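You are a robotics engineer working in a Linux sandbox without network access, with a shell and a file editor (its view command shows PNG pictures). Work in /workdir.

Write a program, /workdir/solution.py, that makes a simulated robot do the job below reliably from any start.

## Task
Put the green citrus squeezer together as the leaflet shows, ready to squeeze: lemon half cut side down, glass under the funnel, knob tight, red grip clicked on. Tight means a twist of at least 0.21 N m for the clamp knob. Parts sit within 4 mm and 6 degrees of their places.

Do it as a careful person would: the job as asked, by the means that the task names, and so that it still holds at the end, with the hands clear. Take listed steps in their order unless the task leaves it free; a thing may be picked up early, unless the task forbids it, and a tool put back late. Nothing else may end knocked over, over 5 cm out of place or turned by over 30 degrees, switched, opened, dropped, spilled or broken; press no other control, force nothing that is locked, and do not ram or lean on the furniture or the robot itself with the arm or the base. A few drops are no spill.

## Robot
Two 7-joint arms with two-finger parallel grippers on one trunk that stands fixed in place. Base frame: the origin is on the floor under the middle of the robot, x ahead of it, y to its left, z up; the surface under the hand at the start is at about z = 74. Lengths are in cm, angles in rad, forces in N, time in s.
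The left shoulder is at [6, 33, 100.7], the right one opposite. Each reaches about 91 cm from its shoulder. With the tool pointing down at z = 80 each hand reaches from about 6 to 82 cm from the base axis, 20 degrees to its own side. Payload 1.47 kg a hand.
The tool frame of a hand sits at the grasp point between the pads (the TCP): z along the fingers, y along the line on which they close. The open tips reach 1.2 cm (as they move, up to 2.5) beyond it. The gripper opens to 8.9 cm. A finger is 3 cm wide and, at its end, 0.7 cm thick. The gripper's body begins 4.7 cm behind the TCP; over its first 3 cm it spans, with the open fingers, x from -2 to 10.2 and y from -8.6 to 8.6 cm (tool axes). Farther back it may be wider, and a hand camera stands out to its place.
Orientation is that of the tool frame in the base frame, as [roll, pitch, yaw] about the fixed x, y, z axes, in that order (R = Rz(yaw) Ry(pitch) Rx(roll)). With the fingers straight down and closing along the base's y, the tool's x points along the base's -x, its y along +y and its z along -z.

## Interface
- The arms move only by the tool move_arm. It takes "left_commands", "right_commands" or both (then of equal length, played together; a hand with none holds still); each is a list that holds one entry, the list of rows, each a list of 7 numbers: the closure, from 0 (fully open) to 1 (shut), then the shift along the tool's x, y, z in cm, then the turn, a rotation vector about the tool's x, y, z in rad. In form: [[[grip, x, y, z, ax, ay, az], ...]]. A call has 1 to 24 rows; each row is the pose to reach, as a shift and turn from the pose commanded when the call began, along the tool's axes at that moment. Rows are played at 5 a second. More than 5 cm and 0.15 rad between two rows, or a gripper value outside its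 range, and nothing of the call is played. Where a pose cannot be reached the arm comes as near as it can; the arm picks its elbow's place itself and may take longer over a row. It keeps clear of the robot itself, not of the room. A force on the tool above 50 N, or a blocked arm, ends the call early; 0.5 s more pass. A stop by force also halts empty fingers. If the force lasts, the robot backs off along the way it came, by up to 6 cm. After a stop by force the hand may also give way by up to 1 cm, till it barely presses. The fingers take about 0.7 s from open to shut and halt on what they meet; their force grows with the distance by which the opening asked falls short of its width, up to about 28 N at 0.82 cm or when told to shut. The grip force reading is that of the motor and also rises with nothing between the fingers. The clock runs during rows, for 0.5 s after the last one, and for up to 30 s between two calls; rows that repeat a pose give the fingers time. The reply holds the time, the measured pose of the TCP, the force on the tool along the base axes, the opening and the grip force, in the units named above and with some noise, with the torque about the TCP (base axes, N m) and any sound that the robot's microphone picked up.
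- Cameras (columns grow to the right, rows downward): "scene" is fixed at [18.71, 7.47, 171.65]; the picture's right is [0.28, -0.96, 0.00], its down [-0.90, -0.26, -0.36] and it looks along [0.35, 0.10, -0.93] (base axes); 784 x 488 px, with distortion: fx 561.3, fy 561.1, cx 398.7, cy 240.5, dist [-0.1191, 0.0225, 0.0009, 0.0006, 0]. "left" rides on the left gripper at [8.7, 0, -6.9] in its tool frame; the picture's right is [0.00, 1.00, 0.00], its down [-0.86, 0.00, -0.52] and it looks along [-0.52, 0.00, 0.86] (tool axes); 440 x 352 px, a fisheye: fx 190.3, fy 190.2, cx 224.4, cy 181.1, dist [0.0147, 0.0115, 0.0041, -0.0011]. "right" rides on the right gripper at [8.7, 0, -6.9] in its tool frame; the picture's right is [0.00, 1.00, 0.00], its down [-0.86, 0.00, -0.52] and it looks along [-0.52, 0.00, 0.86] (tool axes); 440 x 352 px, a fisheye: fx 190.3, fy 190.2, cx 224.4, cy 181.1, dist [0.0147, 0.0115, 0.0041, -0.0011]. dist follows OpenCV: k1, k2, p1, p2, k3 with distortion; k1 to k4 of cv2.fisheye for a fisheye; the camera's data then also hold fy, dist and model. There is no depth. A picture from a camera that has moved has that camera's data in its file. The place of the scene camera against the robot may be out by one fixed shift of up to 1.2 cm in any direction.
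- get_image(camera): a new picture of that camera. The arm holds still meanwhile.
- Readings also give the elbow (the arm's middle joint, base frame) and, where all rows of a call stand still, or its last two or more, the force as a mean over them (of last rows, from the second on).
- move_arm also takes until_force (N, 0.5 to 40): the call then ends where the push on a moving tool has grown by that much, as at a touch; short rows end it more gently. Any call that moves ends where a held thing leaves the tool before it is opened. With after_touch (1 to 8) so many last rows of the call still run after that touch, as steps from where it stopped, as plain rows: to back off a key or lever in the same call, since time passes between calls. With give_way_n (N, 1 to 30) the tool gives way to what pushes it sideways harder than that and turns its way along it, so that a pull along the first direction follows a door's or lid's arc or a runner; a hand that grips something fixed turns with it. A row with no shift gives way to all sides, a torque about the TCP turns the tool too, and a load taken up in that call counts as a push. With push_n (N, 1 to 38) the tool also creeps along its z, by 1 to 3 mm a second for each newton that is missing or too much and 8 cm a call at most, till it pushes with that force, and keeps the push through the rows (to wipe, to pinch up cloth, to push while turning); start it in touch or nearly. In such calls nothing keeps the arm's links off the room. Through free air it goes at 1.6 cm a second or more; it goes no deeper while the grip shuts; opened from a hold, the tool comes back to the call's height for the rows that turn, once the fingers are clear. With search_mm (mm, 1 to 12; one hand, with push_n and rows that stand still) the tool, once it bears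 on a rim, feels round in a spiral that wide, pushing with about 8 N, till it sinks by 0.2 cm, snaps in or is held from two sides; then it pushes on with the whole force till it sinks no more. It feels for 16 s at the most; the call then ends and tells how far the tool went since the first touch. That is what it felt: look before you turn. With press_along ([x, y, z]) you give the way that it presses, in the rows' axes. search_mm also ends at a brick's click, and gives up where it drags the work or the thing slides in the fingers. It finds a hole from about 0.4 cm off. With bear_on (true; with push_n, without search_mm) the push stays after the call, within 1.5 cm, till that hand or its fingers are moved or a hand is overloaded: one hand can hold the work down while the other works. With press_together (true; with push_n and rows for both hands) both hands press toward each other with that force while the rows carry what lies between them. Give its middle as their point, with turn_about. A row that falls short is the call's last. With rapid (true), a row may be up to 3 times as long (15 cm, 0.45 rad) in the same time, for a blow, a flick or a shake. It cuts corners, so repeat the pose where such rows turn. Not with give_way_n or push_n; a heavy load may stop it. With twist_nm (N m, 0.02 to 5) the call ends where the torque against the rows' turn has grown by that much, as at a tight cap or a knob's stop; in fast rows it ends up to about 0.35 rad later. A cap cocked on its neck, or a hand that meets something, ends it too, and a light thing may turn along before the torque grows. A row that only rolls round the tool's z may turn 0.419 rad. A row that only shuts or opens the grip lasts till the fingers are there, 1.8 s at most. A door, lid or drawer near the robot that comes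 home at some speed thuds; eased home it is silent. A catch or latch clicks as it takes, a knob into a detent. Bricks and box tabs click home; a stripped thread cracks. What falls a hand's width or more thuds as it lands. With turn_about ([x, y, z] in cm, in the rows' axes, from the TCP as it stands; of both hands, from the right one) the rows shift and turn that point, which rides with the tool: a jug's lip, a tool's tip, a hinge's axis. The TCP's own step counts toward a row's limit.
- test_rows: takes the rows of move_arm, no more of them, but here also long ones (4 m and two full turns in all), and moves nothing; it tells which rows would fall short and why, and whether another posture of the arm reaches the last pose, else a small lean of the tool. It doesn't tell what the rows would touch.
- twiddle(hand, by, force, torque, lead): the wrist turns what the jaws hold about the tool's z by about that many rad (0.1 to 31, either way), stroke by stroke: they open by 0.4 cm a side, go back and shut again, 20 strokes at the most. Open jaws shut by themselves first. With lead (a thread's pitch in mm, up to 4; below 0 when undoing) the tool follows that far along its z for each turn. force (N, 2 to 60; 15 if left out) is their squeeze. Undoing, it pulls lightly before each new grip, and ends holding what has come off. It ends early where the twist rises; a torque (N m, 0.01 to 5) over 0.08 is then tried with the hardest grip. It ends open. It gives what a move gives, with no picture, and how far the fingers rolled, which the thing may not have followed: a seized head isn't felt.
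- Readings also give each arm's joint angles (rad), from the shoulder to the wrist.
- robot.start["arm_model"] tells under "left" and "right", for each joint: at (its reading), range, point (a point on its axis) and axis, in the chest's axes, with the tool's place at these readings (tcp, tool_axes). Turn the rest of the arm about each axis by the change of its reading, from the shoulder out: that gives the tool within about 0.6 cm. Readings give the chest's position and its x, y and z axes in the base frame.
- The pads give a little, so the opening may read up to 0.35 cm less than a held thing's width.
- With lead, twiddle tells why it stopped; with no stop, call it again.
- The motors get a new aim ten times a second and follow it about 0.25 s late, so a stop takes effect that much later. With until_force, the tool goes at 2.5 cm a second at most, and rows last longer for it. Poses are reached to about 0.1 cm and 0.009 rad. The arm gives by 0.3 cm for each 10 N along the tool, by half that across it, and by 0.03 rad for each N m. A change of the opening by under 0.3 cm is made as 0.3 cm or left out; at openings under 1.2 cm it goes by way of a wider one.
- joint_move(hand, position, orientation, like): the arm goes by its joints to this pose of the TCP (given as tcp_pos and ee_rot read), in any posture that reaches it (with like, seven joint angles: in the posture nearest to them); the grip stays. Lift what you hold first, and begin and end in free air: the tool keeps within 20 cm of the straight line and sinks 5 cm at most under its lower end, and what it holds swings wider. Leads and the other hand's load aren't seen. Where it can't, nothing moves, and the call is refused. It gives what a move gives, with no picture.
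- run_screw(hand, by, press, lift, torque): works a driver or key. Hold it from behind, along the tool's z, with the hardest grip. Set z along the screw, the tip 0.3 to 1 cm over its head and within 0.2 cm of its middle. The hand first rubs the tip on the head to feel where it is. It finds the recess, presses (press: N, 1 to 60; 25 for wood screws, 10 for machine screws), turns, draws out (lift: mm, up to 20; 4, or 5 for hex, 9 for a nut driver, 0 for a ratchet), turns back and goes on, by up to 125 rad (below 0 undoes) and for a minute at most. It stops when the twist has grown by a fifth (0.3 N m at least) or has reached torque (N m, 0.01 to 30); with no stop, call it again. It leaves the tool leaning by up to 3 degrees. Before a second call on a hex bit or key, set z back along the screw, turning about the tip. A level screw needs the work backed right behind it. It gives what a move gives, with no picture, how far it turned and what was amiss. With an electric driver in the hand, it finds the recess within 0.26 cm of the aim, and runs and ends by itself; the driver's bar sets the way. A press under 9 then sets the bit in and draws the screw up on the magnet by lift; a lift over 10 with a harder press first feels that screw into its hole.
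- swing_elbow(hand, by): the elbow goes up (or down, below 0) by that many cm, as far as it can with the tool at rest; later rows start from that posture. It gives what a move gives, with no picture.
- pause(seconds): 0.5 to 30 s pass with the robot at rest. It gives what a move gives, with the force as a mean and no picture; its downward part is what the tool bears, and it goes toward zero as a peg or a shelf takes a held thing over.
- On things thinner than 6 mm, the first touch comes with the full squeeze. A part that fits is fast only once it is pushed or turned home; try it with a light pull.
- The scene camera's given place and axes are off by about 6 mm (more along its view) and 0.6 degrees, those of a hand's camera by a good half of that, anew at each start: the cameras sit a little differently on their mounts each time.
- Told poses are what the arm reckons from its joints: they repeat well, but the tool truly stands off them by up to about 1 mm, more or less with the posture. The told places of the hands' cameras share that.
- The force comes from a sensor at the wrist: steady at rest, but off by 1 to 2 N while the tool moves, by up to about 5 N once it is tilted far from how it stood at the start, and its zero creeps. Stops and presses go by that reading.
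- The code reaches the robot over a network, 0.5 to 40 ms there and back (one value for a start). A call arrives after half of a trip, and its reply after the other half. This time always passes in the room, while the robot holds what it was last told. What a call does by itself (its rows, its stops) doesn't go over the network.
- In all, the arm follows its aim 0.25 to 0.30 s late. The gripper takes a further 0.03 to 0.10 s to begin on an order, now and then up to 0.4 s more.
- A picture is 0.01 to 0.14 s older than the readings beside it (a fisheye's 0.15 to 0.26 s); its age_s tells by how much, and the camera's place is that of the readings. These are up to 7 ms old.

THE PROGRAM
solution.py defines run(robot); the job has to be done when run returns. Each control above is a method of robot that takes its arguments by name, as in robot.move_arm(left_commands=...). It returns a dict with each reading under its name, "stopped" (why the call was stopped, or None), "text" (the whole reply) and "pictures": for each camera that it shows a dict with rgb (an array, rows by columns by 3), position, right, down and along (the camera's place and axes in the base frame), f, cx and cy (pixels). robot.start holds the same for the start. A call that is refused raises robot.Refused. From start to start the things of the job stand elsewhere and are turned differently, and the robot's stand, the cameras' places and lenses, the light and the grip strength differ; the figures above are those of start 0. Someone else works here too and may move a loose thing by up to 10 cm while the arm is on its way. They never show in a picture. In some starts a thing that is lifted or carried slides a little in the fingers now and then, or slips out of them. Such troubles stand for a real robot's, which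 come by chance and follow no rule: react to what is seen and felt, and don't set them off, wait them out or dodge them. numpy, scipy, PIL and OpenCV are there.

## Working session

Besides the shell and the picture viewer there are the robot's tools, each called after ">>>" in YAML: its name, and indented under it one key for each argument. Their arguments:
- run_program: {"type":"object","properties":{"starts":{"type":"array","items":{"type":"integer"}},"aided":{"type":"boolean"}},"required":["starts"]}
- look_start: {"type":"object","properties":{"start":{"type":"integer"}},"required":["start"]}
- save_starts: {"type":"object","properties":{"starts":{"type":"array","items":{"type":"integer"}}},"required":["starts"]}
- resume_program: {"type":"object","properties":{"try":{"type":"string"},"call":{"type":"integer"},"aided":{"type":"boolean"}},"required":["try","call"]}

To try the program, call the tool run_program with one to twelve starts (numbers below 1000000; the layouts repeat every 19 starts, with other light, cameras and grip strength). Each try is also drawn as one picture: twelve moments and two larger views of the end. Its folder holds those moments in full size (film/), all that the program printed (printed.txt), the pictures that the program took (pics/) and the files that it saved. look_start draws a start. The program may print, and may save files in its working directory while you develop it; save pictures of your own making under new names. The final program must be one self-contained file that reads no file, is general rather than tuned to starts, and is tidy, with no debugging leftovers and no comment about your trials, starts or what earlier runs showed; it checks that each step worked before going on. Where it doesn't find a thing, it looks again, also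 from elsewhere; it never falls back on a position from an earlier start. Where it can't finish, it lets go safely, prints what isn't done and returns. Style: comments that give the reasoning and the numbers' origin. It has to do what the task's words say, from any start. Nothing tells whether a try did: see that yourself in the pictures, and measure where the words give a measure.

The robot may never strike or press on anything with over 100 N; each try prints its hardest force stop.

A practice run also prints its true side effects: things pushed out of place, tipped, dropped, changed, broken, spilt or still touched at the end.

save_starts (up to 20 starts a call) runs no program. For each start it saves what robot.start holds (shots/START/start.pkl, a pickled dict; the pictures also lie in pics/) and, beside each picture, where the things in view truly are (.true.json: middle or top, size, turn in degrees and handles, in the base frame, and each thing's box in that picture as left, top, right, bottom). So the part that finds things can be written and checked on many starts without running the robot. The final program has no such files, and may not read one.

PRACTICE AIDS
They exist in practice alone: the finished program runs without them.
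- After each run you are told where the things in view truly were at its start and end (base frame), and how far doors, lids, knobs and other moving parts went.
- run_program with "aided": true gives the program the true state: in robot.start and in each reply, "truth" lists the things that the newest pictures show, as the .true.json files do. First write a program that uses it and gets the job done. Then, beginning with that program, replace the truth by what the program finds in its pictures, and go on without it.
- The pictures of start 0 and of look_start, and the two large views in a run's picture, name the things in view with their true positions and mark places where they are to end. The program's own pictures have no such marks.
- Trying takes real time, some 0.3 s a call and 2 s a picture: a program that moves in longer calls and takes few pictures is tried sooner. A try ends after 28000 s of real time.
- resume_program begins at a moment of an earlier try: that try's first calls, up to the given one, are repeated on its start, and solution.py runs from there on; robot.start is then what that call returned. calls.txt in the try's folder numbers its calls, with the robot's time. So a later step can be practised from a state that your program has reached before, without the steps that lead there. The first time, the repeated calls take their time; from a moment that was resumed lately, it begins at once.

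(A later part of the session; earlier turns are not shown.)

```bash
cd /workdir && ls -la src dev && wc -l src/*.py && cat src/90_job.py
```

```text
dev:
total 96696
drwxr-xr-x 3 agent agent     4096 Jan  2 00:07 .
drwxr-xr-x 9 agent agent     4096 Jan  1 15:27 ..
drwxr-xr-x 2 agent agent     4096 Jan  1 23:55 __pycache__
-rw-r--r-- 1 agent agent     1196 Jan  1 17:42 a.txt
-rw-r--r-- 1 agent agent     3096 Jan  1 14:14 aid.py
-rw-r--r-- 1 agent agent     1320 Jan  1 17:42 b.txt
-rw-r--r-- 1 agent agent      487 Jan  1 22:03 build.py
-rw-r--r-- 1 agent agent      850 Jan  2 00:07 c1.py
-rw-r--r-- 1 agent agent     2668 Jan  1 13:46 cal0.pkl
-rw-r--r-- 1 agent agent    12660 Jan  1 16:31 cal1.pkl
-rw-r--r-- 1 agent agent     6060 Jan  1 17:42 cal2a.pkl
-rw-r--r-- 1 agent agent     6722 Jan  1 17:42 cal2b.pkl
-rw-r--r-- 1 agent agent 29905580 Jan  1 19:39 dish.pkl
-rw-r--r-- 1 agent agent     6453 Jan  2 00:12 drv.py
-rw-r--r-- 1 agent agent      800 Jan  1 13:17 e1.py
-rw-r--r-- 1 agent agent     1162 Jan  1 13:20 e2.py
-rw-r--r-- 1 agent agent      695 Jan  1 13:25 e3.py
-rw-r--r-- 1 agent agent      929 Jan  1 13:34 e4.py
-rw-r--r-- 1 agent agent      302 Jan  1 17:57 ed.py
-rw-r--r-- 1 agent agent      669 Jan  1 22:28 ev.py
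-rw-r--r-- 1 agent agent     1509 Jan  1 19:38 g1.py
-rw-r--r-- 1 agent agent     1070 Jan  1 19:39 g2.py
-rw-r--r-- 1 agent agent     1167 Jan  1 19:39 g3.py
-rw-r--r-- 1 agent agent      355 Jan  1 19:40 g4.py
-rw-r--r-- 1 agent agent      966 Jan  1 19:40 g5.py
-rw-r--r-- 1 agent agent 41770523 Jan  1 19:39 glass.pkl
-rw-r--r-- 1 agent agent     1009 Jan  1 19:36 h1.py
-rw-r--r-- 1 agent agent     1368 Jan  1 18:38 h2.py
-rw-r--r-- 1 agent agent      440 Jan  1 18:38 h3.py
-rw-r--r-- 1 agent agent    21061 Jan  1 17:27 id_a.pkl
-rw-r--r-- 1 agent agent    23377 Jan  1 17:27 id_b.pkl
-rw-r--r-- 1 agent agent     3055 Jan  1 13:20 kin.py
-rw-r--r-- 1 agent agent 26584114 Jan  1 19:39 lemon.pkl
-rw-r--r-- 1 agent agent   126402 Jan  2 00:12 lib.py
-rw-r--r-- 1 agent agent     2104 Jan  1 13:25 lib0.py
-rw-r--r-- 1 agent agent     2038 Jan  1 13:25 lib1.py
-rw-r--r-- 1 agent agent      642 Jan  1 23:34 m1.py
-rw-r--r-- 1 agent agent     2430 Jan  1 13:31 m2.py
-rw-r--r-- 1 agent agent      905 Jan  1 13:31 m3.py
-rw-r--r-- 1 agent agent     4490 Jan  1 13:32 m4.py
-rw-r--r-- 1 agent agent      964 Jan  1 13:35 m5.py
-rw-r--r-- 1 agent agent     1398 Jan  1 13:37 m6.py
-rwxr-xr-x 1 agent agent       51 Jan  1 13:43 mk.sh
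-rw-r--r-- 1 agent agent      293 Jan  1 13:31 mount0.pkl
-rw-r--r-- 1 agent agent      721 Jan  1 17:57 mv.py
-rwxr-xr-x 1 agent agent      245 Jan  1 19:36 n.sh
-rw-r--r-- 1 agent agent      768 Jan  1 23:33 p1.py
-rw-r--r-- 1 agent agent     2303 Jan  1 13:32 par4.pkl
-rw-r--r-- 1 agent agent     7658 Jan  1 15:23 proto.py
-rw-r--r-- 1 agent agent      337 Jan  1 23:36 q1.py
-rw-r--r-- 1 agent agent     1125 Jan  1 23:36 q2.py
-rw-r--r-- 1 agent agent      882 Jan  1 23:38 q3.py
-rw-r--r-- 1 agent agent     1437 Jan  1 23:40 r1.py
-rw-r--r-- 1 agent agent      997 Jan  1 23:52 r2.py
-rw-r--r-- 1 agent agent     1483 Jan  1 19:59 rec.py
-rwxr-xr-x 1 agent agent      363 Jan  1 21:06 res.sh
-rw-r--r-- 1 agent agent      763 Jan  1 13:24 s1.py
-rw-r--r-- 1 agent agent      368 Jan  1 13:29 s2.py
-rw-r--r-- 1 agent agent   119985 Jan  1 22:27 safe1.py
-rw-r--r-- 1 agent agent     5862 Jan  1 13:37 shape_dev.py
-rw-r--r-- 1 agent agent      169 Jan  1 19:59 stub.py
-rw-r--r-- 1 agent agent     1791 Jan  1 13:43 t1.py
-rw-r--r-- 1 agent agent     1620 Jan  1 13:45 t2.py
-rw-r--r-- 1 agent agent      244 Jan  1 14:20 t3.py
-rw-r--r-- 1 agent agent      658 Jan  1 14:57 t4.py
-rw-r--r-- 1 agent agent      453 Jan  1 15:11 t5.py
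-rw-r--r-- 1 agent agent      310 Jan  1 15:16 t6.py
-rw-r--r-- 1 agent agent      747 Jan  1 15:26 t7.py
-rw-r--r-- 1 agent agent      462 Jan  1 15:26 t8.py
-rw-r--r-- 1 agent agent    24063 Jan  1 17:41 tc_a.pkl
-rw-r--r-- 1 agent agent    26705 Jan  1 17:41 tc_b.pkl
-rw-r--r-- 1 agent agent      245 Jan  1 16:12 u1.py
-rw-r--r-- 1 agent agent      690 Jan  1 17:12 u10.py
-rw-r--r-- 1 agent agent      365 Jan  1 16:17 u2.py
-rw-r--r-- 1 agent agent      207 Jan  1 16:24 u3.py
-rw-r--r-- 1 agent agent     1623 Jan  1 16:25 u4.py
-rw-r--r-- 1 agent agent     1066 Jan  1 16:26 u5.py
-rw-r--r-- 1 agent agent      798 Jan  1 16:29 u6.py
-rw-r--r-- 1 agent agent      542 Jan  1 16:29 u7.py
-rw-r--r-- 1 agent agent      802 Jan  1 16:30 u8.py
-rw-r--r-- 1 agent agent     1397 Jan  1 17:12 u9.py
-rw-r--r-- 1 agent agent      704 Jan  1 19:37 v1.py
-rw-r--r-- 1 agent agent     1612 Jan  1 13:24 vt.py
-rw-r--r-- 1 agent agent      659 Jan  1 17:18 w1.py
-rw-r--r-- 1 agent agent     1300 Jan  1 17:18 w2.py
-rw-r--r-- 1 agent agent     2007 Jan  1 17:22 w3.py
-rw-r--r-- 1 agent agent     1325 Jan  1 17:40 w4.py
-rw-r--r-- 1 agent agent     2637 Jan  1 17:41 w5.py
-rw-r--r-- 1 agent agent      781 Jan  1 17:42 w6.py
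-rw-r--r-- 1 agent agent     1486 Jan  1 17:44 w7.py
-rw-r--r-- 1 agent agent      494 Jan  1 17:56 x1.py
-rw-r--r-- 1 agent agent      589 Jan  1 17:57 x2.py
-rw-r--r-- 1 agent agent      870 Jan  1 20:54 x3.py
-rw-r--r-- 1 agent agent     1095 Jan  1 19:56 y1.py
-rw-r--r-- 1 agent agent      358 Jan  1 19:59 y2.py
-rw-r--r-- 1 agent agent     1141 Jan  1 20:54 y3.py
-rw-r--r-- 1 agent agent     1822 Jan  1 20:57 y4.py

src:
total 156
drwxr-xr-x 2 agent agent  4096 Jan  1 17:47 .
drwxr-xr-x 9 agent agent  4096 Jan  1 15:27 ..
-rw-r--r-- 1 agent agent  2001 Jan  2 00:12 10_geom.py
-rw-r--r-- 1 agent agent  8647 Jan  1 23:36 20_shape.py
-rw-r--r-- 1 agent agent 11448 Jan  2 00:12 30_parts.py
-rw-r--r-- 1 agent agent 12956 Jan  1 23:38 40_vision.py
-rw-r--r-- 1 agent agent 19063 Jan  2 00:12 45_top.py
-rw-r--r-- 1 agent agent 11686 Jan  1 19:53 50_arm.py
-rw-r--r-- 1 agent agent  7807 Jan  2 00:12 55_grasps.py
-rw-r--r-- 1 agent agent  4320 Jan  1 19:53 60_body.py
-rw-r--r-- 1 agent agent  6383 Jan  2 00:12 80_mover.py
-rw-r--r-- 1 agent agent 12449 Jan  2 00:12 85_watcher.py
-rw-r--r-- 1 agent agent 29642 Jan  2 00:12 90_job.py
    83 src/10_geom.py
   184 src/20_shape.py
   231 src/30_parts.py
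   256 src/40_vision.py
   345 src/45_top.py
   210 src/50_arm.py
   169 src/55_grasps.py
    97 src/60_body.py
   120 src/80_mover.py
   250 src/85_watcher.py
   564 src/90_job.py
  2509 total


# ---------------------------------------------------------------- the job

PITCH = 0.125  # of the stud's thread
ENOUGH, TIGHT = 0.27, 0.33  # N m: the task's 0.21 plus the thread's own friction, and that plus the sensor's noise
KNOB_OPENING = 4.3  # half a cm clear of its corners
CUPS = ("dish", "glass", "funnel", "strainer", "lemon")  # these sit loosely, and can be taken out again
PRESSES = pinches(0, GRIP_LENGTH, (0, 40, 55, 70))  # shut fingers on the top of the red grip
Way = namedtuple("Way", "cost hand grasp turn wider")  # turn leaves the part as it is; wider adds to the opening


class Slipped(Moved):
    """A part has left the fingers."""


class Job(Watcher):
    def __init__(self, robot):
        super().__init__(robot)
        self.grasp = self.first_seen = None  # how the carried part is held, and how its hand's camera saw that
        self.wary = self.strained = 0  # how many more small steps the knob gets, and how many it has resisted
        self.tight = False
        self.reseated = []

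    # ---- taking a part

    def seat_costs(self, step, hand, holds, gap):
        room = self.room(hand, step.part, parked=True)
        stops = [step.stops(turn, hold) for hold in holds for turn in step.turns]
        costs = ease(self.arms[hand], self.rest[hand], stops, room, gap + 1).reshape(len(holds), -1)
        if step.part.kind == "knob":  # the hand should be free to go 240 degrees round it
            costs += [0.5 * np.maximum(16 - run_lengths(np.isfinite(row)), 0) for row in costs]
        return costs

    def seatable(self, step):
        """For each hand and grasp, the cost of getting the part from there onto its seat."""
        grasps = GRASPS[step.part.kind]
        return {hand: self.seat_costs(step, hand, [g.at for g in grasps], grasps[0].width).min(1).clip(max=DETOUR)
                for hand in HANDS}

    def ways_to_take(self, part, at, costs):
        """The ways to take the part at this pose, the easiest first; costs are those of going on to its seat."""
        ways, turns = [], pick_turns(part.kind, at)
        for hand in HANDS:
            room = self.room(hand, part, parked=True)
            for grasp, cost in zip(GRASPS[part.kind], costs[hand]):
                if grasp.up @ at[2, :3] > 0.9:
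                    stops = [pick_stops(at @ turn @ grasp.at) for turn, _ in turns]
                    total = ease(self.arms[hand], self.rest[hand], stops, room, grasp.opening)
                    total += cost + grasp.cost + np.array([wider for _, wider in turns])
                    ways += [Way(total[i], hand, grasp, *turns[i]) for i in np.argsort(total)[:2] if np.isfinite(total[i])]
        return sorted(ways, key=lambda way: way.cost)

    def fetch(self, step, skip):
        """Take the part so that it can go onto its seat; where no grasp does for both, put it down better first.

        After a failure the best ways are skipped, so that it isn't just repeated.
        """
        part, costs = step.part, self.seatable(step)
        for _ in range(4):
            ways = self.ways_to_take(part, part.pose, costs)
            direct = [way for way in ways if way.cost < DETOUR]
            if self.pick(part, (direct[skip:] + direct[:skip])[:8] + ways[len(direct):][:8]).cost < DETOUR:
                return
            self.set_down(part, costs)
        raise NoWay(f"the {part.kind} can't be taken so that it goes onto its seat")

    def reach_for(self, part, ways):
        """Bring a hand over the part by the first of the ways that has a path; returns that way."""
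        for way in ways:
            goal = part.pose @ way.turn @ way.grasp.at
            self.park(other(way.hand))
            try:
                self.travel(way.hand, [backed(goal, HOVER)], lambda hover: straight(hover, goal), way.grasp.opening + way.wider)
                return way
            except NoWay:
                continue
        raise NoWay(f"no hand gets at the {part.kind}")

    def check_part(self, part, picture):
        """Measure the part once more from just above it: someone may have moved it meanwhile."""
        kept = part.pose
        if part.kind == "rod":
            view = TopView(picture)
            poses = [spun("rod", kept, a) for a in np.arange(-4, 5) * 0.025]
            score, part.pose = max((likeness("rod", at, [view], 1) for at in poses), key=lambda r: r[0])
        else:
            score = measure(on_table(part, 0.3, 0.05), [picture], self.things)
        self.note("hover", part.kind, score, (inv(kept) @ part.pose))
        if score < 0.4 * CLEARNESS[part.kind]:
            part.pose = kept
            raise Moved([part])
        if part.kind == "grip" and face(part, [picture], self.things):
            raise Stuck("the grip lies the other way round")

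    def pick(self, part, ways):
        """Take the part off its rest; returns the way that was used."""
        way = _, hand, grasp, turn, _ = self.reach_for(part, ways)
        picture, hover = self.snap(hand), self.tool(hand)
        self.check_part(part, picture)
        self.check_loose(picture, part)
        goal = part.pose @ turn @ grasp.at
        self.line(hand, backed(goal, HOVER - 1))
        if self.feel(hand, goal[:3, 3] - self.tool(hand)[:3, 3], force=6) > 0.4:
            self.line(hand, hover, 1.2)
            raise Moved([part])
        self.line(hand, goal)
        if not self.close_on(hand, part, grasp):
            gap = self.gap(hand)
            self.jaws(hand, grasp.opening)
            self.line(hand, hover, 1.2)
            self.wrong_width(part, gap)
        # The jaws have centred the part between them; across that it stayed where it was measured.
        lift = 6 if part.middle[2] > TABLE + 8 else 4  # the funnel's spout has to clear the bracket
        held = inv(self.tool(hand)) @ part.pose @ turn
        part.pose, part.carrier, self.grasp = shifted(held, -(held @ grasp.at)[1, 3] * EY), hand, grasp
        self.stand_still(hand)
        self.first_seen = self.seen_in_hand(part, part.pose, self.snap(hand), (0.1, 0.05, 0.1, 0.01, 0.02, 0.01))
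        self.carry(hand, lift * EZ)
        self.check_hold(part, self.snap(hand))
        return way

    def close_on(self, hand, part, grasp):
        """Shut the jaws on the part; returns whether they then hold something of its width."""
        if part.kind == "lemon":
            # It is soft, so it is met slowly and gets about 6 N: the jaws press with 24 N for each cm.
            for opening in (grasp.width + 0.45, grasp.width + 0.1, grasp.width - 0.26):
                self.jaws(hand, opening)
            self.stand_still(hand)
        else:
            self.jaws(hand, 0)
        self.note("closed", part.kind, self.gap(hand), self.reading(hand, "gripper_force"))
        tolerance = 0.17 if part.kind == "dish" else 0.3  # the strainer is 0.3 cm wider
        return abs(self.gap(hand) - grasp.width) < tolerance and self.reading(hand, "gripper_force") > 2

    def wrong_width(self, part, gap):
        """The jaws tell what pictures may confuse: the rod's two ends, and dish from strainer."""
        twin = next((t for t in self.things if t.kind == "strainer" and t not in self.fitted), None)
        if part.kind == "rod" and 1.3 < gap < 1.9:
            part.pose = spun("rod", part.pose, np.pi)
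        elif part.kind == "dish" and twin and abs(gap - GRASPS["strainer"][0].width) < 0.12:
            part.pose, twin.pose = twin.pose, part.pose
        else:
            raise Moved([part])
        raise Stuck(f"the {part.kind} isn't as it looked")

    # ---- holding it

    def seen_in_hand(self, part, near, picture, doubt):
        """The part as the hand's own camera sees it; the doubt's z is down the pads and its y is their axis."""
        ghost, up = Thing(part.kind, near, part.carrier), picture.tools[part.carrier][2]
        pivot = pose((0, 0, 1.5), EY * np.arctan2(-up[0], -up[2]))
        measure(Unknown(ghost, doubt, pivot), [picture], [t for t in self.things if t is not part])
        return ghost

    def check_hold(self, part, picture):
        """Follow a part that has slid or swung between the pads.

        One camera misjudges a part a little, but always alike, so only the change since it was taken counts;
        and only where the old outline has lost its edges, as a slide of 2 mm makes it.
        """
        seen = self.seen_in_hand(part, self.first_seen.pose, picture, (0.03, 0.01, 0.35, 0.003, 0.06, 0.003))
        others = [t for t in self.things if t is not part]
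        before, now = (np.prod(support(ghost, [picture], others)) for ghost in (self.first_seen, seen))
        self.note("hold", before, now, seen.pose @ inv(self.first_seen.pose), seen.middle - self.first_seen.middle)
        if before < 0.6 * now:
            self.note("SLID")
< truncated lines 296-401 >
...t") + np.cross(lever, self.reading(hand, "contact_force"))

    def ease_in(self, step, hand):
        """The strainer has 1 mm of play, and swings between the pads when one side bears on the funnel's rim.

        So it goes down by about 1 mm at a time, and where it bears, the torque tells which way to shift it.
        """
        self.stand_still(hand)
        foot, axis = step.seat[:3, 3] + step.lead * EZ, step.seat[:3, 2]
        idle, unloaded = self.torque(hand, foot), self.reading(hand, "contact_force")[2]
        way = (step.lead - self.height(step)) * axis
        for _ in range(24):
            self.line(hand, shifted(self.tool(hand), way), rest=2)
            bears = self.reading(hand, "contact_force")[2] - unloaded > 1.0
            self.note("eased", inv(step.seat) @ self.tool(hand) @ step.part.pose, self.reading(hand, "contact_force")[2] - unloaded, self.torque(hand, foot) - idle)
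            if self.height(step) < (0.25 if bears else 0.05):
                return True
            way = 0.05 * axis - 0.1 * unit(np.cross(EZ, self.torque(hand, foot) - idle)) if bears else -0.13 * axis
        return False

    # ---- the knob

    def twist(self, hand):
        """The torque against tightening, about the stud."""
        return self.torque(hand, self.stand.pose[:3, 3])[2]

    def arc(self, hand, middle, angle):
        """Poses that take the tool round the upright through middle; above 0 is clockwise, down the thread."""
        count, tool = max(1, int(np.ceil(abs(angle) / 0.135))), self.tool(hand)
        return [shifted(turned_about(tool, middle, -EZ * a), -EZ * PITCH * max(a, 0) / (2 * np.pi))
                for a in np.arange(1, count + 1) * angle / count]

    def free_arc(self, hand, knob, middle, direction):
        """How far the tool can go round that way before a joint ends or the hand meets the head."""
        arc = self.arc(hand, middle, direction * 4.05)
        arm, room, Q, free = self.arms[hand], self.room(hand, knob), self.joints(hand)[None], 0.0
        for at in arc:
            Q, error = arm.track(Q, at[None], 4)
            if error[0] > 0.08 or arm.room(Q)[0] < 0.1 or room.clearance(*arm.balls(Q, KNOB_OPENING))[0] < 0.05:
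                break
            free += 4.05 / len(arc)
        return free

    def stroke(self, hand, knob):
        """Take the knob and turn it as far as the wrist goes; returns the angle, and whether the knob seems tight.

        The hand bears down with 3 to 6 N, which starts the thread and keeps the stand from rocking and turning along.
        The stop by twist overshoots and turns back, so it only serves to tell that the knob has come down: from there
        it goes by 0.08 rad (0.07 N m) at a time, and the twist is read at rest.
        """
        idle, unloaded, middle = self.twist(hand), self.reading(hand, "contact_force")[2], knob.pose[:3, 3]
        self.jaws(hand, 0)
        start, room, turned = self.tool(hand), self.free_arc(hand, knob, middle, 1), 0.0
        for _ in range(80):
            if room - turned < 0.1:
                break
            light = self.reading(hand, "contact_force")[2] - unloaded < 4 and self.tool(hand)[2, 3] > start[2, 3] - 0.2
            rows = [shifted(at, -0.1 * light * EZ) for at in self.arc(hand, middle, 0.08 if self.wary else room - turned)]
            if self.wary:
                self.play(hand, rows)
            elif self.play(hand, rows, twist_nm=0.12):
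                self.wary = 8
            self.stand_still(hand)
            turned, twist = wrap(-yaw_of(self.tool(hand) @ inv(start)) - room / 2) + room / 2, self.twist(hand) - idle
            self.wary, self.strained = 8 if twist > 0.1 else max(self.wary - 1, 0), self.strained + (twist > ENOUGH)
            self.note("   twist", turned, twist, self.gap(hand), self.wary, self.reading(hand, "contact_force"))
            if twist > TIGHT or (twist > ENOUGH and self.strained > 4):
                return turned, True
        return turned, False

    def swing_back(self, hand, knob):
        """Take the open jaws back by whole flats, and centre them on the knob as the views from both ends show it.

        The stand creeps by a mm or so with each stroke; a hand that kept its old circle would rock it ever more.
        """
        pictures = [self.snap(hand)]
        back = np.floor(self.free_arc(hand, knob, knob.pose[:3, 3], -1) / (np.pi / 4)) * np.pi / 4
        if back:
            rows = self.arc(hand, knob.pose[:3, 3], -back)
            self.play(hand, rows + rows[-1:] * 2)
            pictures.append(self.snap(hand))
        seen = Thing("knob", yawed(yaw_of(self.tool(hand) @ inv(self.grasp.at)), knob.pose[:3, 3]))
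        doubt = Unknown(seen, (0.15, 0.15, 0.07, 0, 0, 0.08))
        score = measure(doubt, pictures, [t for t in self.things if t is not knob])
        self.note("knob", back, score, doubt.x[[0, 1, 2, 5]], seen.pose[2, 3] - TABLE - SHOULDER, self.reading(hand, "contact_force"), self.true(seen))
        if score < 0.3:
            raise Moved([self.stand])
        self.move_stand(shifted(self.stand.pose, doubt.x[:3] * (1, 1, 0)))
        knob.pose, self.jolted = seen.pose, True
        self.line(hand, knob.pose @ self.grasp.at, rest=2)

    def screw(self, hand, knob):
        """Turn the knob down in strokes; the stud has about six turns of thread, so ten are too many."""
        self.wary = self.strained = turned = 0
        self.stand_still(hand)
        while turned < 63 and not self.tight:
            self.swing_back(hand, knob)
            angle, tight = self.stroke(hand, knob)
            twist, turned = self.twist(hand), turned + (angle if angle > 0.3 else 10)  # it mustn't go on for ever
            self.jaws(hand, KNOB_OPENING)
            self.stand_still(hand)
            knob.pose[2, 3] = max(knob.pose[2, 3] - PITCH * angle / (2 * np.pi), self.stand.pose[2, 3] + SHOULDER - 0.05)
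            self.note("   opened", turned, twist - self.twist(hand))
            # It is the knob that resists if the twist goes with the grip, and it is tight only when it is down.
            self.tight = tight and twist - self.twist(hand) > ENOUGH - 0.03 and knob.pose[2, 3] < TABLE + SHOULDER + 0.35

    def tighten(self, attempt):
        """The first attempt finds the fingers still round the knob."""
        knob = self.fitted[-1]
        hand = min(HANDS, key=lambda h: np.linalg.norm(self.tool(h)[:3, 3] - knob.middle))
        if attempt:
            self.search_stand()
            costs = self.seatable(Step(knob, self.stand, pose(SHOULDER * EZ)))
            _, hand, self.grasp, turn, _ = self.reach_for(knob, self.ways_to_take(knob, knob.pose, costs)[:8])
            self.feel(hand, (knob.pose @ turn @ self.grasp.at)[:3, 3] - self.tool(hand)[:3, 3])
        try:
            self.screw(hand, knob)
        finally:
            self.jaws(hand, KNOB_OPENING)
            self.back_off(hand)
        if not self.tight:
            raise Stuck("the knob doesn't get tight")

    # ---- the red grip

    def click(self, grip):
        """Press the red grip home with the shut fingers, 2 mm (under 7 N) at a time, until it is heard to snap."""
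        axis = grip.pose[:3, 2]
        for hand in sorted(HANDS, key=lambda h: np.linalg.norm(self.tool(h)[:3, 3] - grip.middle)):
            poses = [shifted(grip.pose @ turn @ press.at, 2 * axis) for press in PRESSES for turn in ROUND]
            cost = ease(self.arms[hand], self.rest[hand], [[at, shifted(at, -2.5 * axis)] for at in poses],
                        self.room(hand, grip, parked=True), 0)
            cost += 0.5 * np.array([np.linalg.norm(rotvec((inv(self.tool(hand)) @ at)[:3, :3])) for at in poses])
            goals = [poses[i] for i in np.argsort(cost)[:4] if np.isfinite(cost[i])]
            if goals:
                break
        self.park(other(hand))
        self.travel(hand, goals, opening=0)
        idle = self.reading(hand, "contact_force")
        self.feel(hand, -3.5 * axis, force=3)
        for _ in range(30):
            push = (self.reading(hand, "contact_force") - idle) @ axis
            self.note("press", push, inv(grip.pose) @ self.tool(hand), self.sounds)
            if self.clicked or push > 42:
                break
            self.line(hand, shifted(self.tool(hand), -0.2 * axis), rest=1)
        self.line(hand, shifted(self.tool(hand), 3 * axis), 1)
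        if not self.clicked:
            raise Stuck("the grip hasn't clicked")

    @property
    def clicked(self):
        return any("snap" in sound or "click" in sound for sound in self.sounds)

    # ---- checking it

    def seen_on_seat(self, part, pictures):
        """The fitted part as the pictures have it, their support for that, and its shift and lean from its place."""
        seen, sunk = Thing(part.kind, part.pose), part.kind in ("funnel", "strainer")
        lean = 0.07 if sunk else 0.01  # only these two can jam askew
        doubt = Unknown(seen, (0.25, 0.25, 0.12, lean, lean, 0.04))
        score = measure(doubt, pictures, [t for t in self.things if t is not part])
        shift, lean = np.linalg.norm(doubt.x[:3]), angle_between(seen.pose[:3, 2], EZ) * sunk
        self.note("seated", len(pictures), score, doubt.x[:3], np.degrees(lean))
        return seen, score, shift, lean

    def check_seated(self, part, pictures):
        """Look at the part on its seat: in the pictures at hand, and from two sides more where they leave a doubt."""
        _, score, shift, lean = self.seen_on_seat(part, pictures)
        if score > 0.42 and shift < 0.3 and lean < 0.075 and part.kind not in ("strainer", "lemon"):
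            return
        seen, score, shift, lean = self.seen_on_seat(part, pictures + self.inspect(part))
        if score < 0.28:
            self.fitted.remove(part)
            if self.search([part]) or not pictures:
                raise Stuck(f"the {part.kind} has fallen off")
            self.fitted.append(part)  # it is nowhere else, and the hand felt it go home
            self.things.append(part)
        elif part.kind in CUPS and (shift > 0.36 or lean > 0.09) and self.reseated.count(part) < 2:
            # The limits are 4 mm and 6 degrees; the bracket itself droops by 2.
            self.fitted.remove(part)
            self.reseated.append(part)
            part.pose = seen.pose
            raise Stuck(f"the {part.kind} sits askew")

    def measure_host(self, host):
        """Funnel, head and rod have play in their seats: measure them as they have come to sit."""
        sigma = dict(funnel=(0.15, 0.15, 0.1, 0.025, 0.025, 0), head=(0.1, 0.1, 0.05, 0.01, 0.01, 0.06),
                     rod=(0.1, 0.1, 0.1, 0.04, 0.04, 0.3))[host.kind]
        seen, pictures = Thing(host.kind, host.pose), self.inspect(host)
        score = measure(Unknown(seen, sigma, host.pose.copy()), pictures, [t for t in self.things if t is not host])
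        self.note("host", host.kind, len(pictures), score, inv(host.pose) @ seen.pose)
        if pictures and score < 0.3:
            self.search_stand()
        elif pictures:
            host.pose = seen.pose

    # ---- step by step

    def next_step(self):
        """The leaflet's next step, with the part of its kind that is in hand or else nearest to the stand."""
        kind, host, place = STEPS[len(self.fitted)]
        if not any(t.kind == kind for t in self.loose) and not self.search([Thing(kind, self.stand.pose)]):
            raise Stuck(f"the {kind} is nowhere to be seen")
        part = min((t for t in self.loose if t.kind == kind),
                   key=lambda t: (t.carrier is None, np.linalg.norm(t.middle - self.stand.middle)))
        return Step(part, next(t for t in [self.stand] + self.fitted if t.kind == host), place)

    def mount(self, step, attempt):
        part = step.part
        if self.jolted:
            self.search_stand()
        if part.carrier is None:
            if step.host is not self.stand:
                self.measure_host(step.host)
            self.fetch(step, attempt // 2)
        hand, self.sounds = part.carrier, []
        turn = self.insert(step)
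        self.let_go(hand)
        self.fitted.append(part)
        if part.kind != "knob":
            part.pose = step.seat @ turn
            self.back_off(hand)
            self.check_seated(part, [self.snap(hand)])

    def recover(self, trouble):
        """Make the state known again before a step is tried anew."""
        if isinstance(trouble, Slipped):
            step = self.next_step()
            if np.linalg.norm((step.part.pose - step.seat)[:2, 3]) < 2 and step.part.kind != "knob":
                step.part.pose = step.seat  # it may well have fallen into place
                self.fitted.append(step.part)
                return self.check_seated(step.part, [])
        if isinstance(trouble, Moved):
            self.search(trouble.things)
        elif not isinstance(trouble, Nudged):
            for part in [t for t in self.loose if t.carrier]:
                self.set_down(part, self.seatable(self.next_step()))

    def insist(self, action, attempts=8):
        """Try an action, given the attempt's number, until it works."""
        trouble = None
        for attempt in range(attempts):
            try:
                if trouble:
                    self.recover(trouble)
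                return action(attempt)
            except Stuck as error:
                trouble = error
                self.note("TROUBLE", str(error), self.reply["stopped"], self.sounds)
        raise trouble

    def advance(self):
        done = len(self.fitted)
        self.insist(lambda attempt: len(self.fitted) > done or self.mount(self.next_step(), attempt))
        if self.fitted[-1].kind == "knob":
            self.insist(self.tighten, 3)
        elif self.fitted[-1].kind == "grip":
            self.insist(lambda _: self.clicked or self.click(self.fitted[-1]), 3)

    def assemble(self):
        self.survey()
        while len(self.fitted) < len(STEPS):
            self.advance()

    def withdraw(self):
        """Put down what a hand still holds, and take both hands away."""
        for hand in sorted(HANDS, key=lambda h: self.tool(h)[2, 3]):
            try:
                if self.load(hand):
                    self.set_down(self.load(hand))
                self.park(hand)
            except Stuck:
                if self.load(hand):
                    self.feel(hand, (TABLE - self.tool(hand)[2, 3]) * EZ)
                    self.let_go(hand)
                self.rise()

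    def undone(self):
        left = [f"{kind} not fitted" for kind, _, _ in STEPS[len(self.fitted):]]
        return left + ["knob not tight"] * (not self.tight) + ["grip not clicked on"] * (len(left) > 0 or not self.clicked)


def run(robot):
    job = Job(robot)
    try:
        job.assemble()
    except Stuck as trouble:
        print(f"Stopped: {trouble}.")
    finally:
        job.withdraw()
    print("Not done: " + ", ".join(job.undone()) if job.undone() else "The squeezer is ready.")
```

```bash
cd /workdir && sed -n 160,300p src/90_job.py
```

```text
        and only where the old outline has lost its edges, as a slide of 2 mm makes it.
        """
        seen = self.seen_in_hand(part, self.first_seen.pose, picture, (0.03, 0.01, 0.35, 0.003, 0.06, 0.003))
        others = [t for t in self.things if t is not part]
        before, now = (np.prod(support(ghost, [picture], others)) for ghost in (self.first_seen, seen))
        self.note("hold", before, now, seen.pose @ inv(self.first_seen.pose), seen.middle - self.first_seen.middle)
        if before < 0.6 * now:
            self.note("SLID")
            part.pose, self.first_seen = seen.pose @ inv(self.first_seen.pose) @ part.pose, seen

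    def play(self, hand, poses, opening=None, **options):
        """Every move also checks that the hand still has its part."""
        stopped, part = super().play(hand, poses, opening, **options), self.load(hand)
        if part and (self.gap(hand) < self.grasp.width - 0.55 or self.reading(hand, "gripper_force") < 0.5):
            self.let_go(hand)
            raise Slipped([part])
        return stopped

    def carry(self, hand, way):
        self.line(hand, shifted(self.tool(hand), way), 1.2, rest=2)

    def let_go(self, hand):
        part = self.load(hand)
        part.pose, part.carrier = self.tool(hand) @ part.pose, None
        self.jaws(hand, self.grasp.width + 1.2)

    def back_off(self, hand):
        self.line(hand, backed(self.tool(hand), 5), 1.2, rest=2)

    def free_places(self, part):
        """Places on the table with room for the part and the fingers, those in easy reach and close by first."""
        radius, here = part.shape.ball[1], self.tool(part.carrier)[:3, 3]
        points = GRID[::8, ::8][grown(self.top, -radius - 1)[::8, ::8]]
        skin = np.vstack([apply(t.pose, t.shape.skin)[:, :2] for t in self.things if t is not part])
        clear = np.minimum(cKDTree(skin).query(points[:, :2])[0] - radius, 7)
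        cost = 0.1 * np.linalg.norm(points - here, axis=1) + 0.2 * np.abs(points[:, 0] - 52) - clear
        places = []
        for i in np.argsort(cost):
            if clear[i] > 2 and len(places) < 8 and all(np.linalg.norm(points[i] - p) > 5 for p in places):
                places.append(points[i])
        return places

    def places_to_put(self, part, costs):
        """Costs, tool poses and the part's poses afterwards; the costs include taking it again, if those are given."""
        hand, places, found = part.carrier, self.free_places(part), []
        room = self.room(hand, parked=True)
        for put, lies in puttings(part.kind):
            centred = pose(-apply(lies, part.shape.ball[0]) * (1, 1, 0))
            frames = [yawed(k * np.pi / 6, place) @ centred for place in places for k in range(12)]
            tools = [frame @ put @ inv(part.pose) for frame in frames]
            cost = ease(self.arms[hand], self.rest[hand], [pick_stops(tool) for tool in tools], room, self.grasp.opening)
            cost += 0.02 * np.arange(len(frames)) + 3 * put[2, 3]
            for i in np.argsort(cost)[:min(30, np.isfinite(cost).sum())]:
                ways = self.ways_to_take(part, frames[i] @ lies, costs) if costs else []
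                again = ways[0].cost if ways else 3 * DETOUR * bool(costs)
                found.append((cost[i] + again, tools[i], frames[i] @ lies))
                if sum(total < DETOUR for total, _, _ in found) > 2:
                    return found
        return found

    def set_down(self, part, costs=None):
        """Put the carried part on the table: where it is easiest to take for its seat, if the costs of that are given."""
        hand, places = part.carrier, sorted(self.places_to_put(part, costs), key=lambda place: place[0])[:4]
        goals = [shifted(tool, 2.5 * EZ) for _, tool, _ in places]
        goal = self.travel(hand, goals)
        self.feel(hand, -4.5 * EZ, 1.7)
        self.let_go(hand)
        self.back_off(hand)
        part.pose = next(lies for over, (_, _, lies) in zip(goals, places) if over is goal)

    # ---- fitting it

    def insert(self, step):
        """Carry the part over its seat, look at both, and feel it down; returns how it is turned on the seat."""
        part, hand = step.part, step.part.carrier
        cost = self.seat_costs(step, hand, [inv(part.pose)], self.grasp.width)[0]
        turns = [step.turns[i] for i in np.argsort(cost)[:3] if np.isfinite(cost[i])]
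        goals = [step.tool_at(step.lead + 1.5, turn, inv(part.pose)) for turn in turns]
        down = (step.short + 0.3 - step.lead - 1.5) * step.seat[:3, 2]
        goal = self.travel(hand, goals, lambda over: straight(over, shifted(over, down)))
        turn = next(turn for turn, over in zip(turns, goals) if over is goal)
        picture = self.snap(hand)
        self.check_hold(part, picture)
        self.check_stand(picture)
        self.settle(hand, step.tool_at(step.lead + 0.6, turn, inv(part.pose)))
        if not (self.ease_in if part.kind == "strainer" else self.lower)(step, hand):
            self.carry(hand, (step.lead + 1.5 - self.height(step)) * step.seat[:3, 2])
            raise Stuck(f"the {part.kind} doesn't go home")
        return turn

    def height(self, step):
        """How far the carried part is above its seat."""
        return (inv(step.seat) @ self.tool(step.part.carrier) @ step.part.pose)[2, 3]

    def lower(self, step, hand):
        """Feel the part down to its seat; where it bears on a rim before that, feel round for the hole."""
        axis, past = step.seat[:3, 2], 0.0 if step.part.kind == "lemon" else 0.45
        for attempt in range(3):
            if attempt:
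                self.jolted = True
                along = -self.tool(hand)[:3, :3].T @ axis
                self.play(hand, [self.tool(hand)], push_n=6, search_mm=4, press_along=along.tolist())
                self.note("searched", inv(step.seat) @ self.tool(hand) @ step.part.pose, self.reply["text"][:0])
            if self.height(step) > step.short + 0.3:
                self.feel(hand, (step.short - past - self.height(step)) * axis, past + 0.3)
            self.note("lowered", self.height(step), self.reading(hand, "contact_force"))
            if self.height(step) < step.short + 0.35:
                return True
        return False

    def torque(self, hand, about):
        """The torque on the tool about a point, in N m."""
        lever = (self.tool(hand)[:3, 3] - about) / 100
        return self.reading(hand, "moment") + np.cross(lever, self.reading(hand, "contact_force"))

    def ease_in(self, step, hand):
        """The strainer has 1 mm of play, and swings between the pads when one side bears on the funnel's rim.

        So it goes down by about 1 mm at a time, and where it bears, the torque tells which way to shift it.
        """
        self.stand_still(hand)
        foot, axis = step.seat[:3, 3] + step.lead * EZ, step.seat[:3, 2]
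        idle, unloaded = self.torque(hand, foot), self.reading(hand, "contact_force")[2]
        way = (step.lead - self.height(step)) * axis
        for _ in range(24):
            self.line(hand, shifted(self.tool(hand), way), rest=2)
            bears = self.reading(hand, "contact_force")[2] - unloaded > 1.0
            self.note("eased", inv(step.seat) @ self.tool(hand) @ step.part.pose, self.reading(hand, "contact_force")[2] - unloaded, self.torque(hand, foot) - idle)
            if self.height(step) < (0.25 if bears else 0.05):
                return True
            way = 0.05 * axis - 0.1 * unit(np.cross(EZ, self.torque(hand, foot) - idle)) if bears else -0.13 * axis
        return False

    # ---- the knob

    def twist(self, hand):
        """The torque against tightening, about the stud."""
        return self.torque(hand, self.stand.pose[:3, 3])[2]

    def arc(self, hand, middle, angle):
        """Poses that take the tool round the upright through middle; above 0 is clockwise, down the thread."""
```

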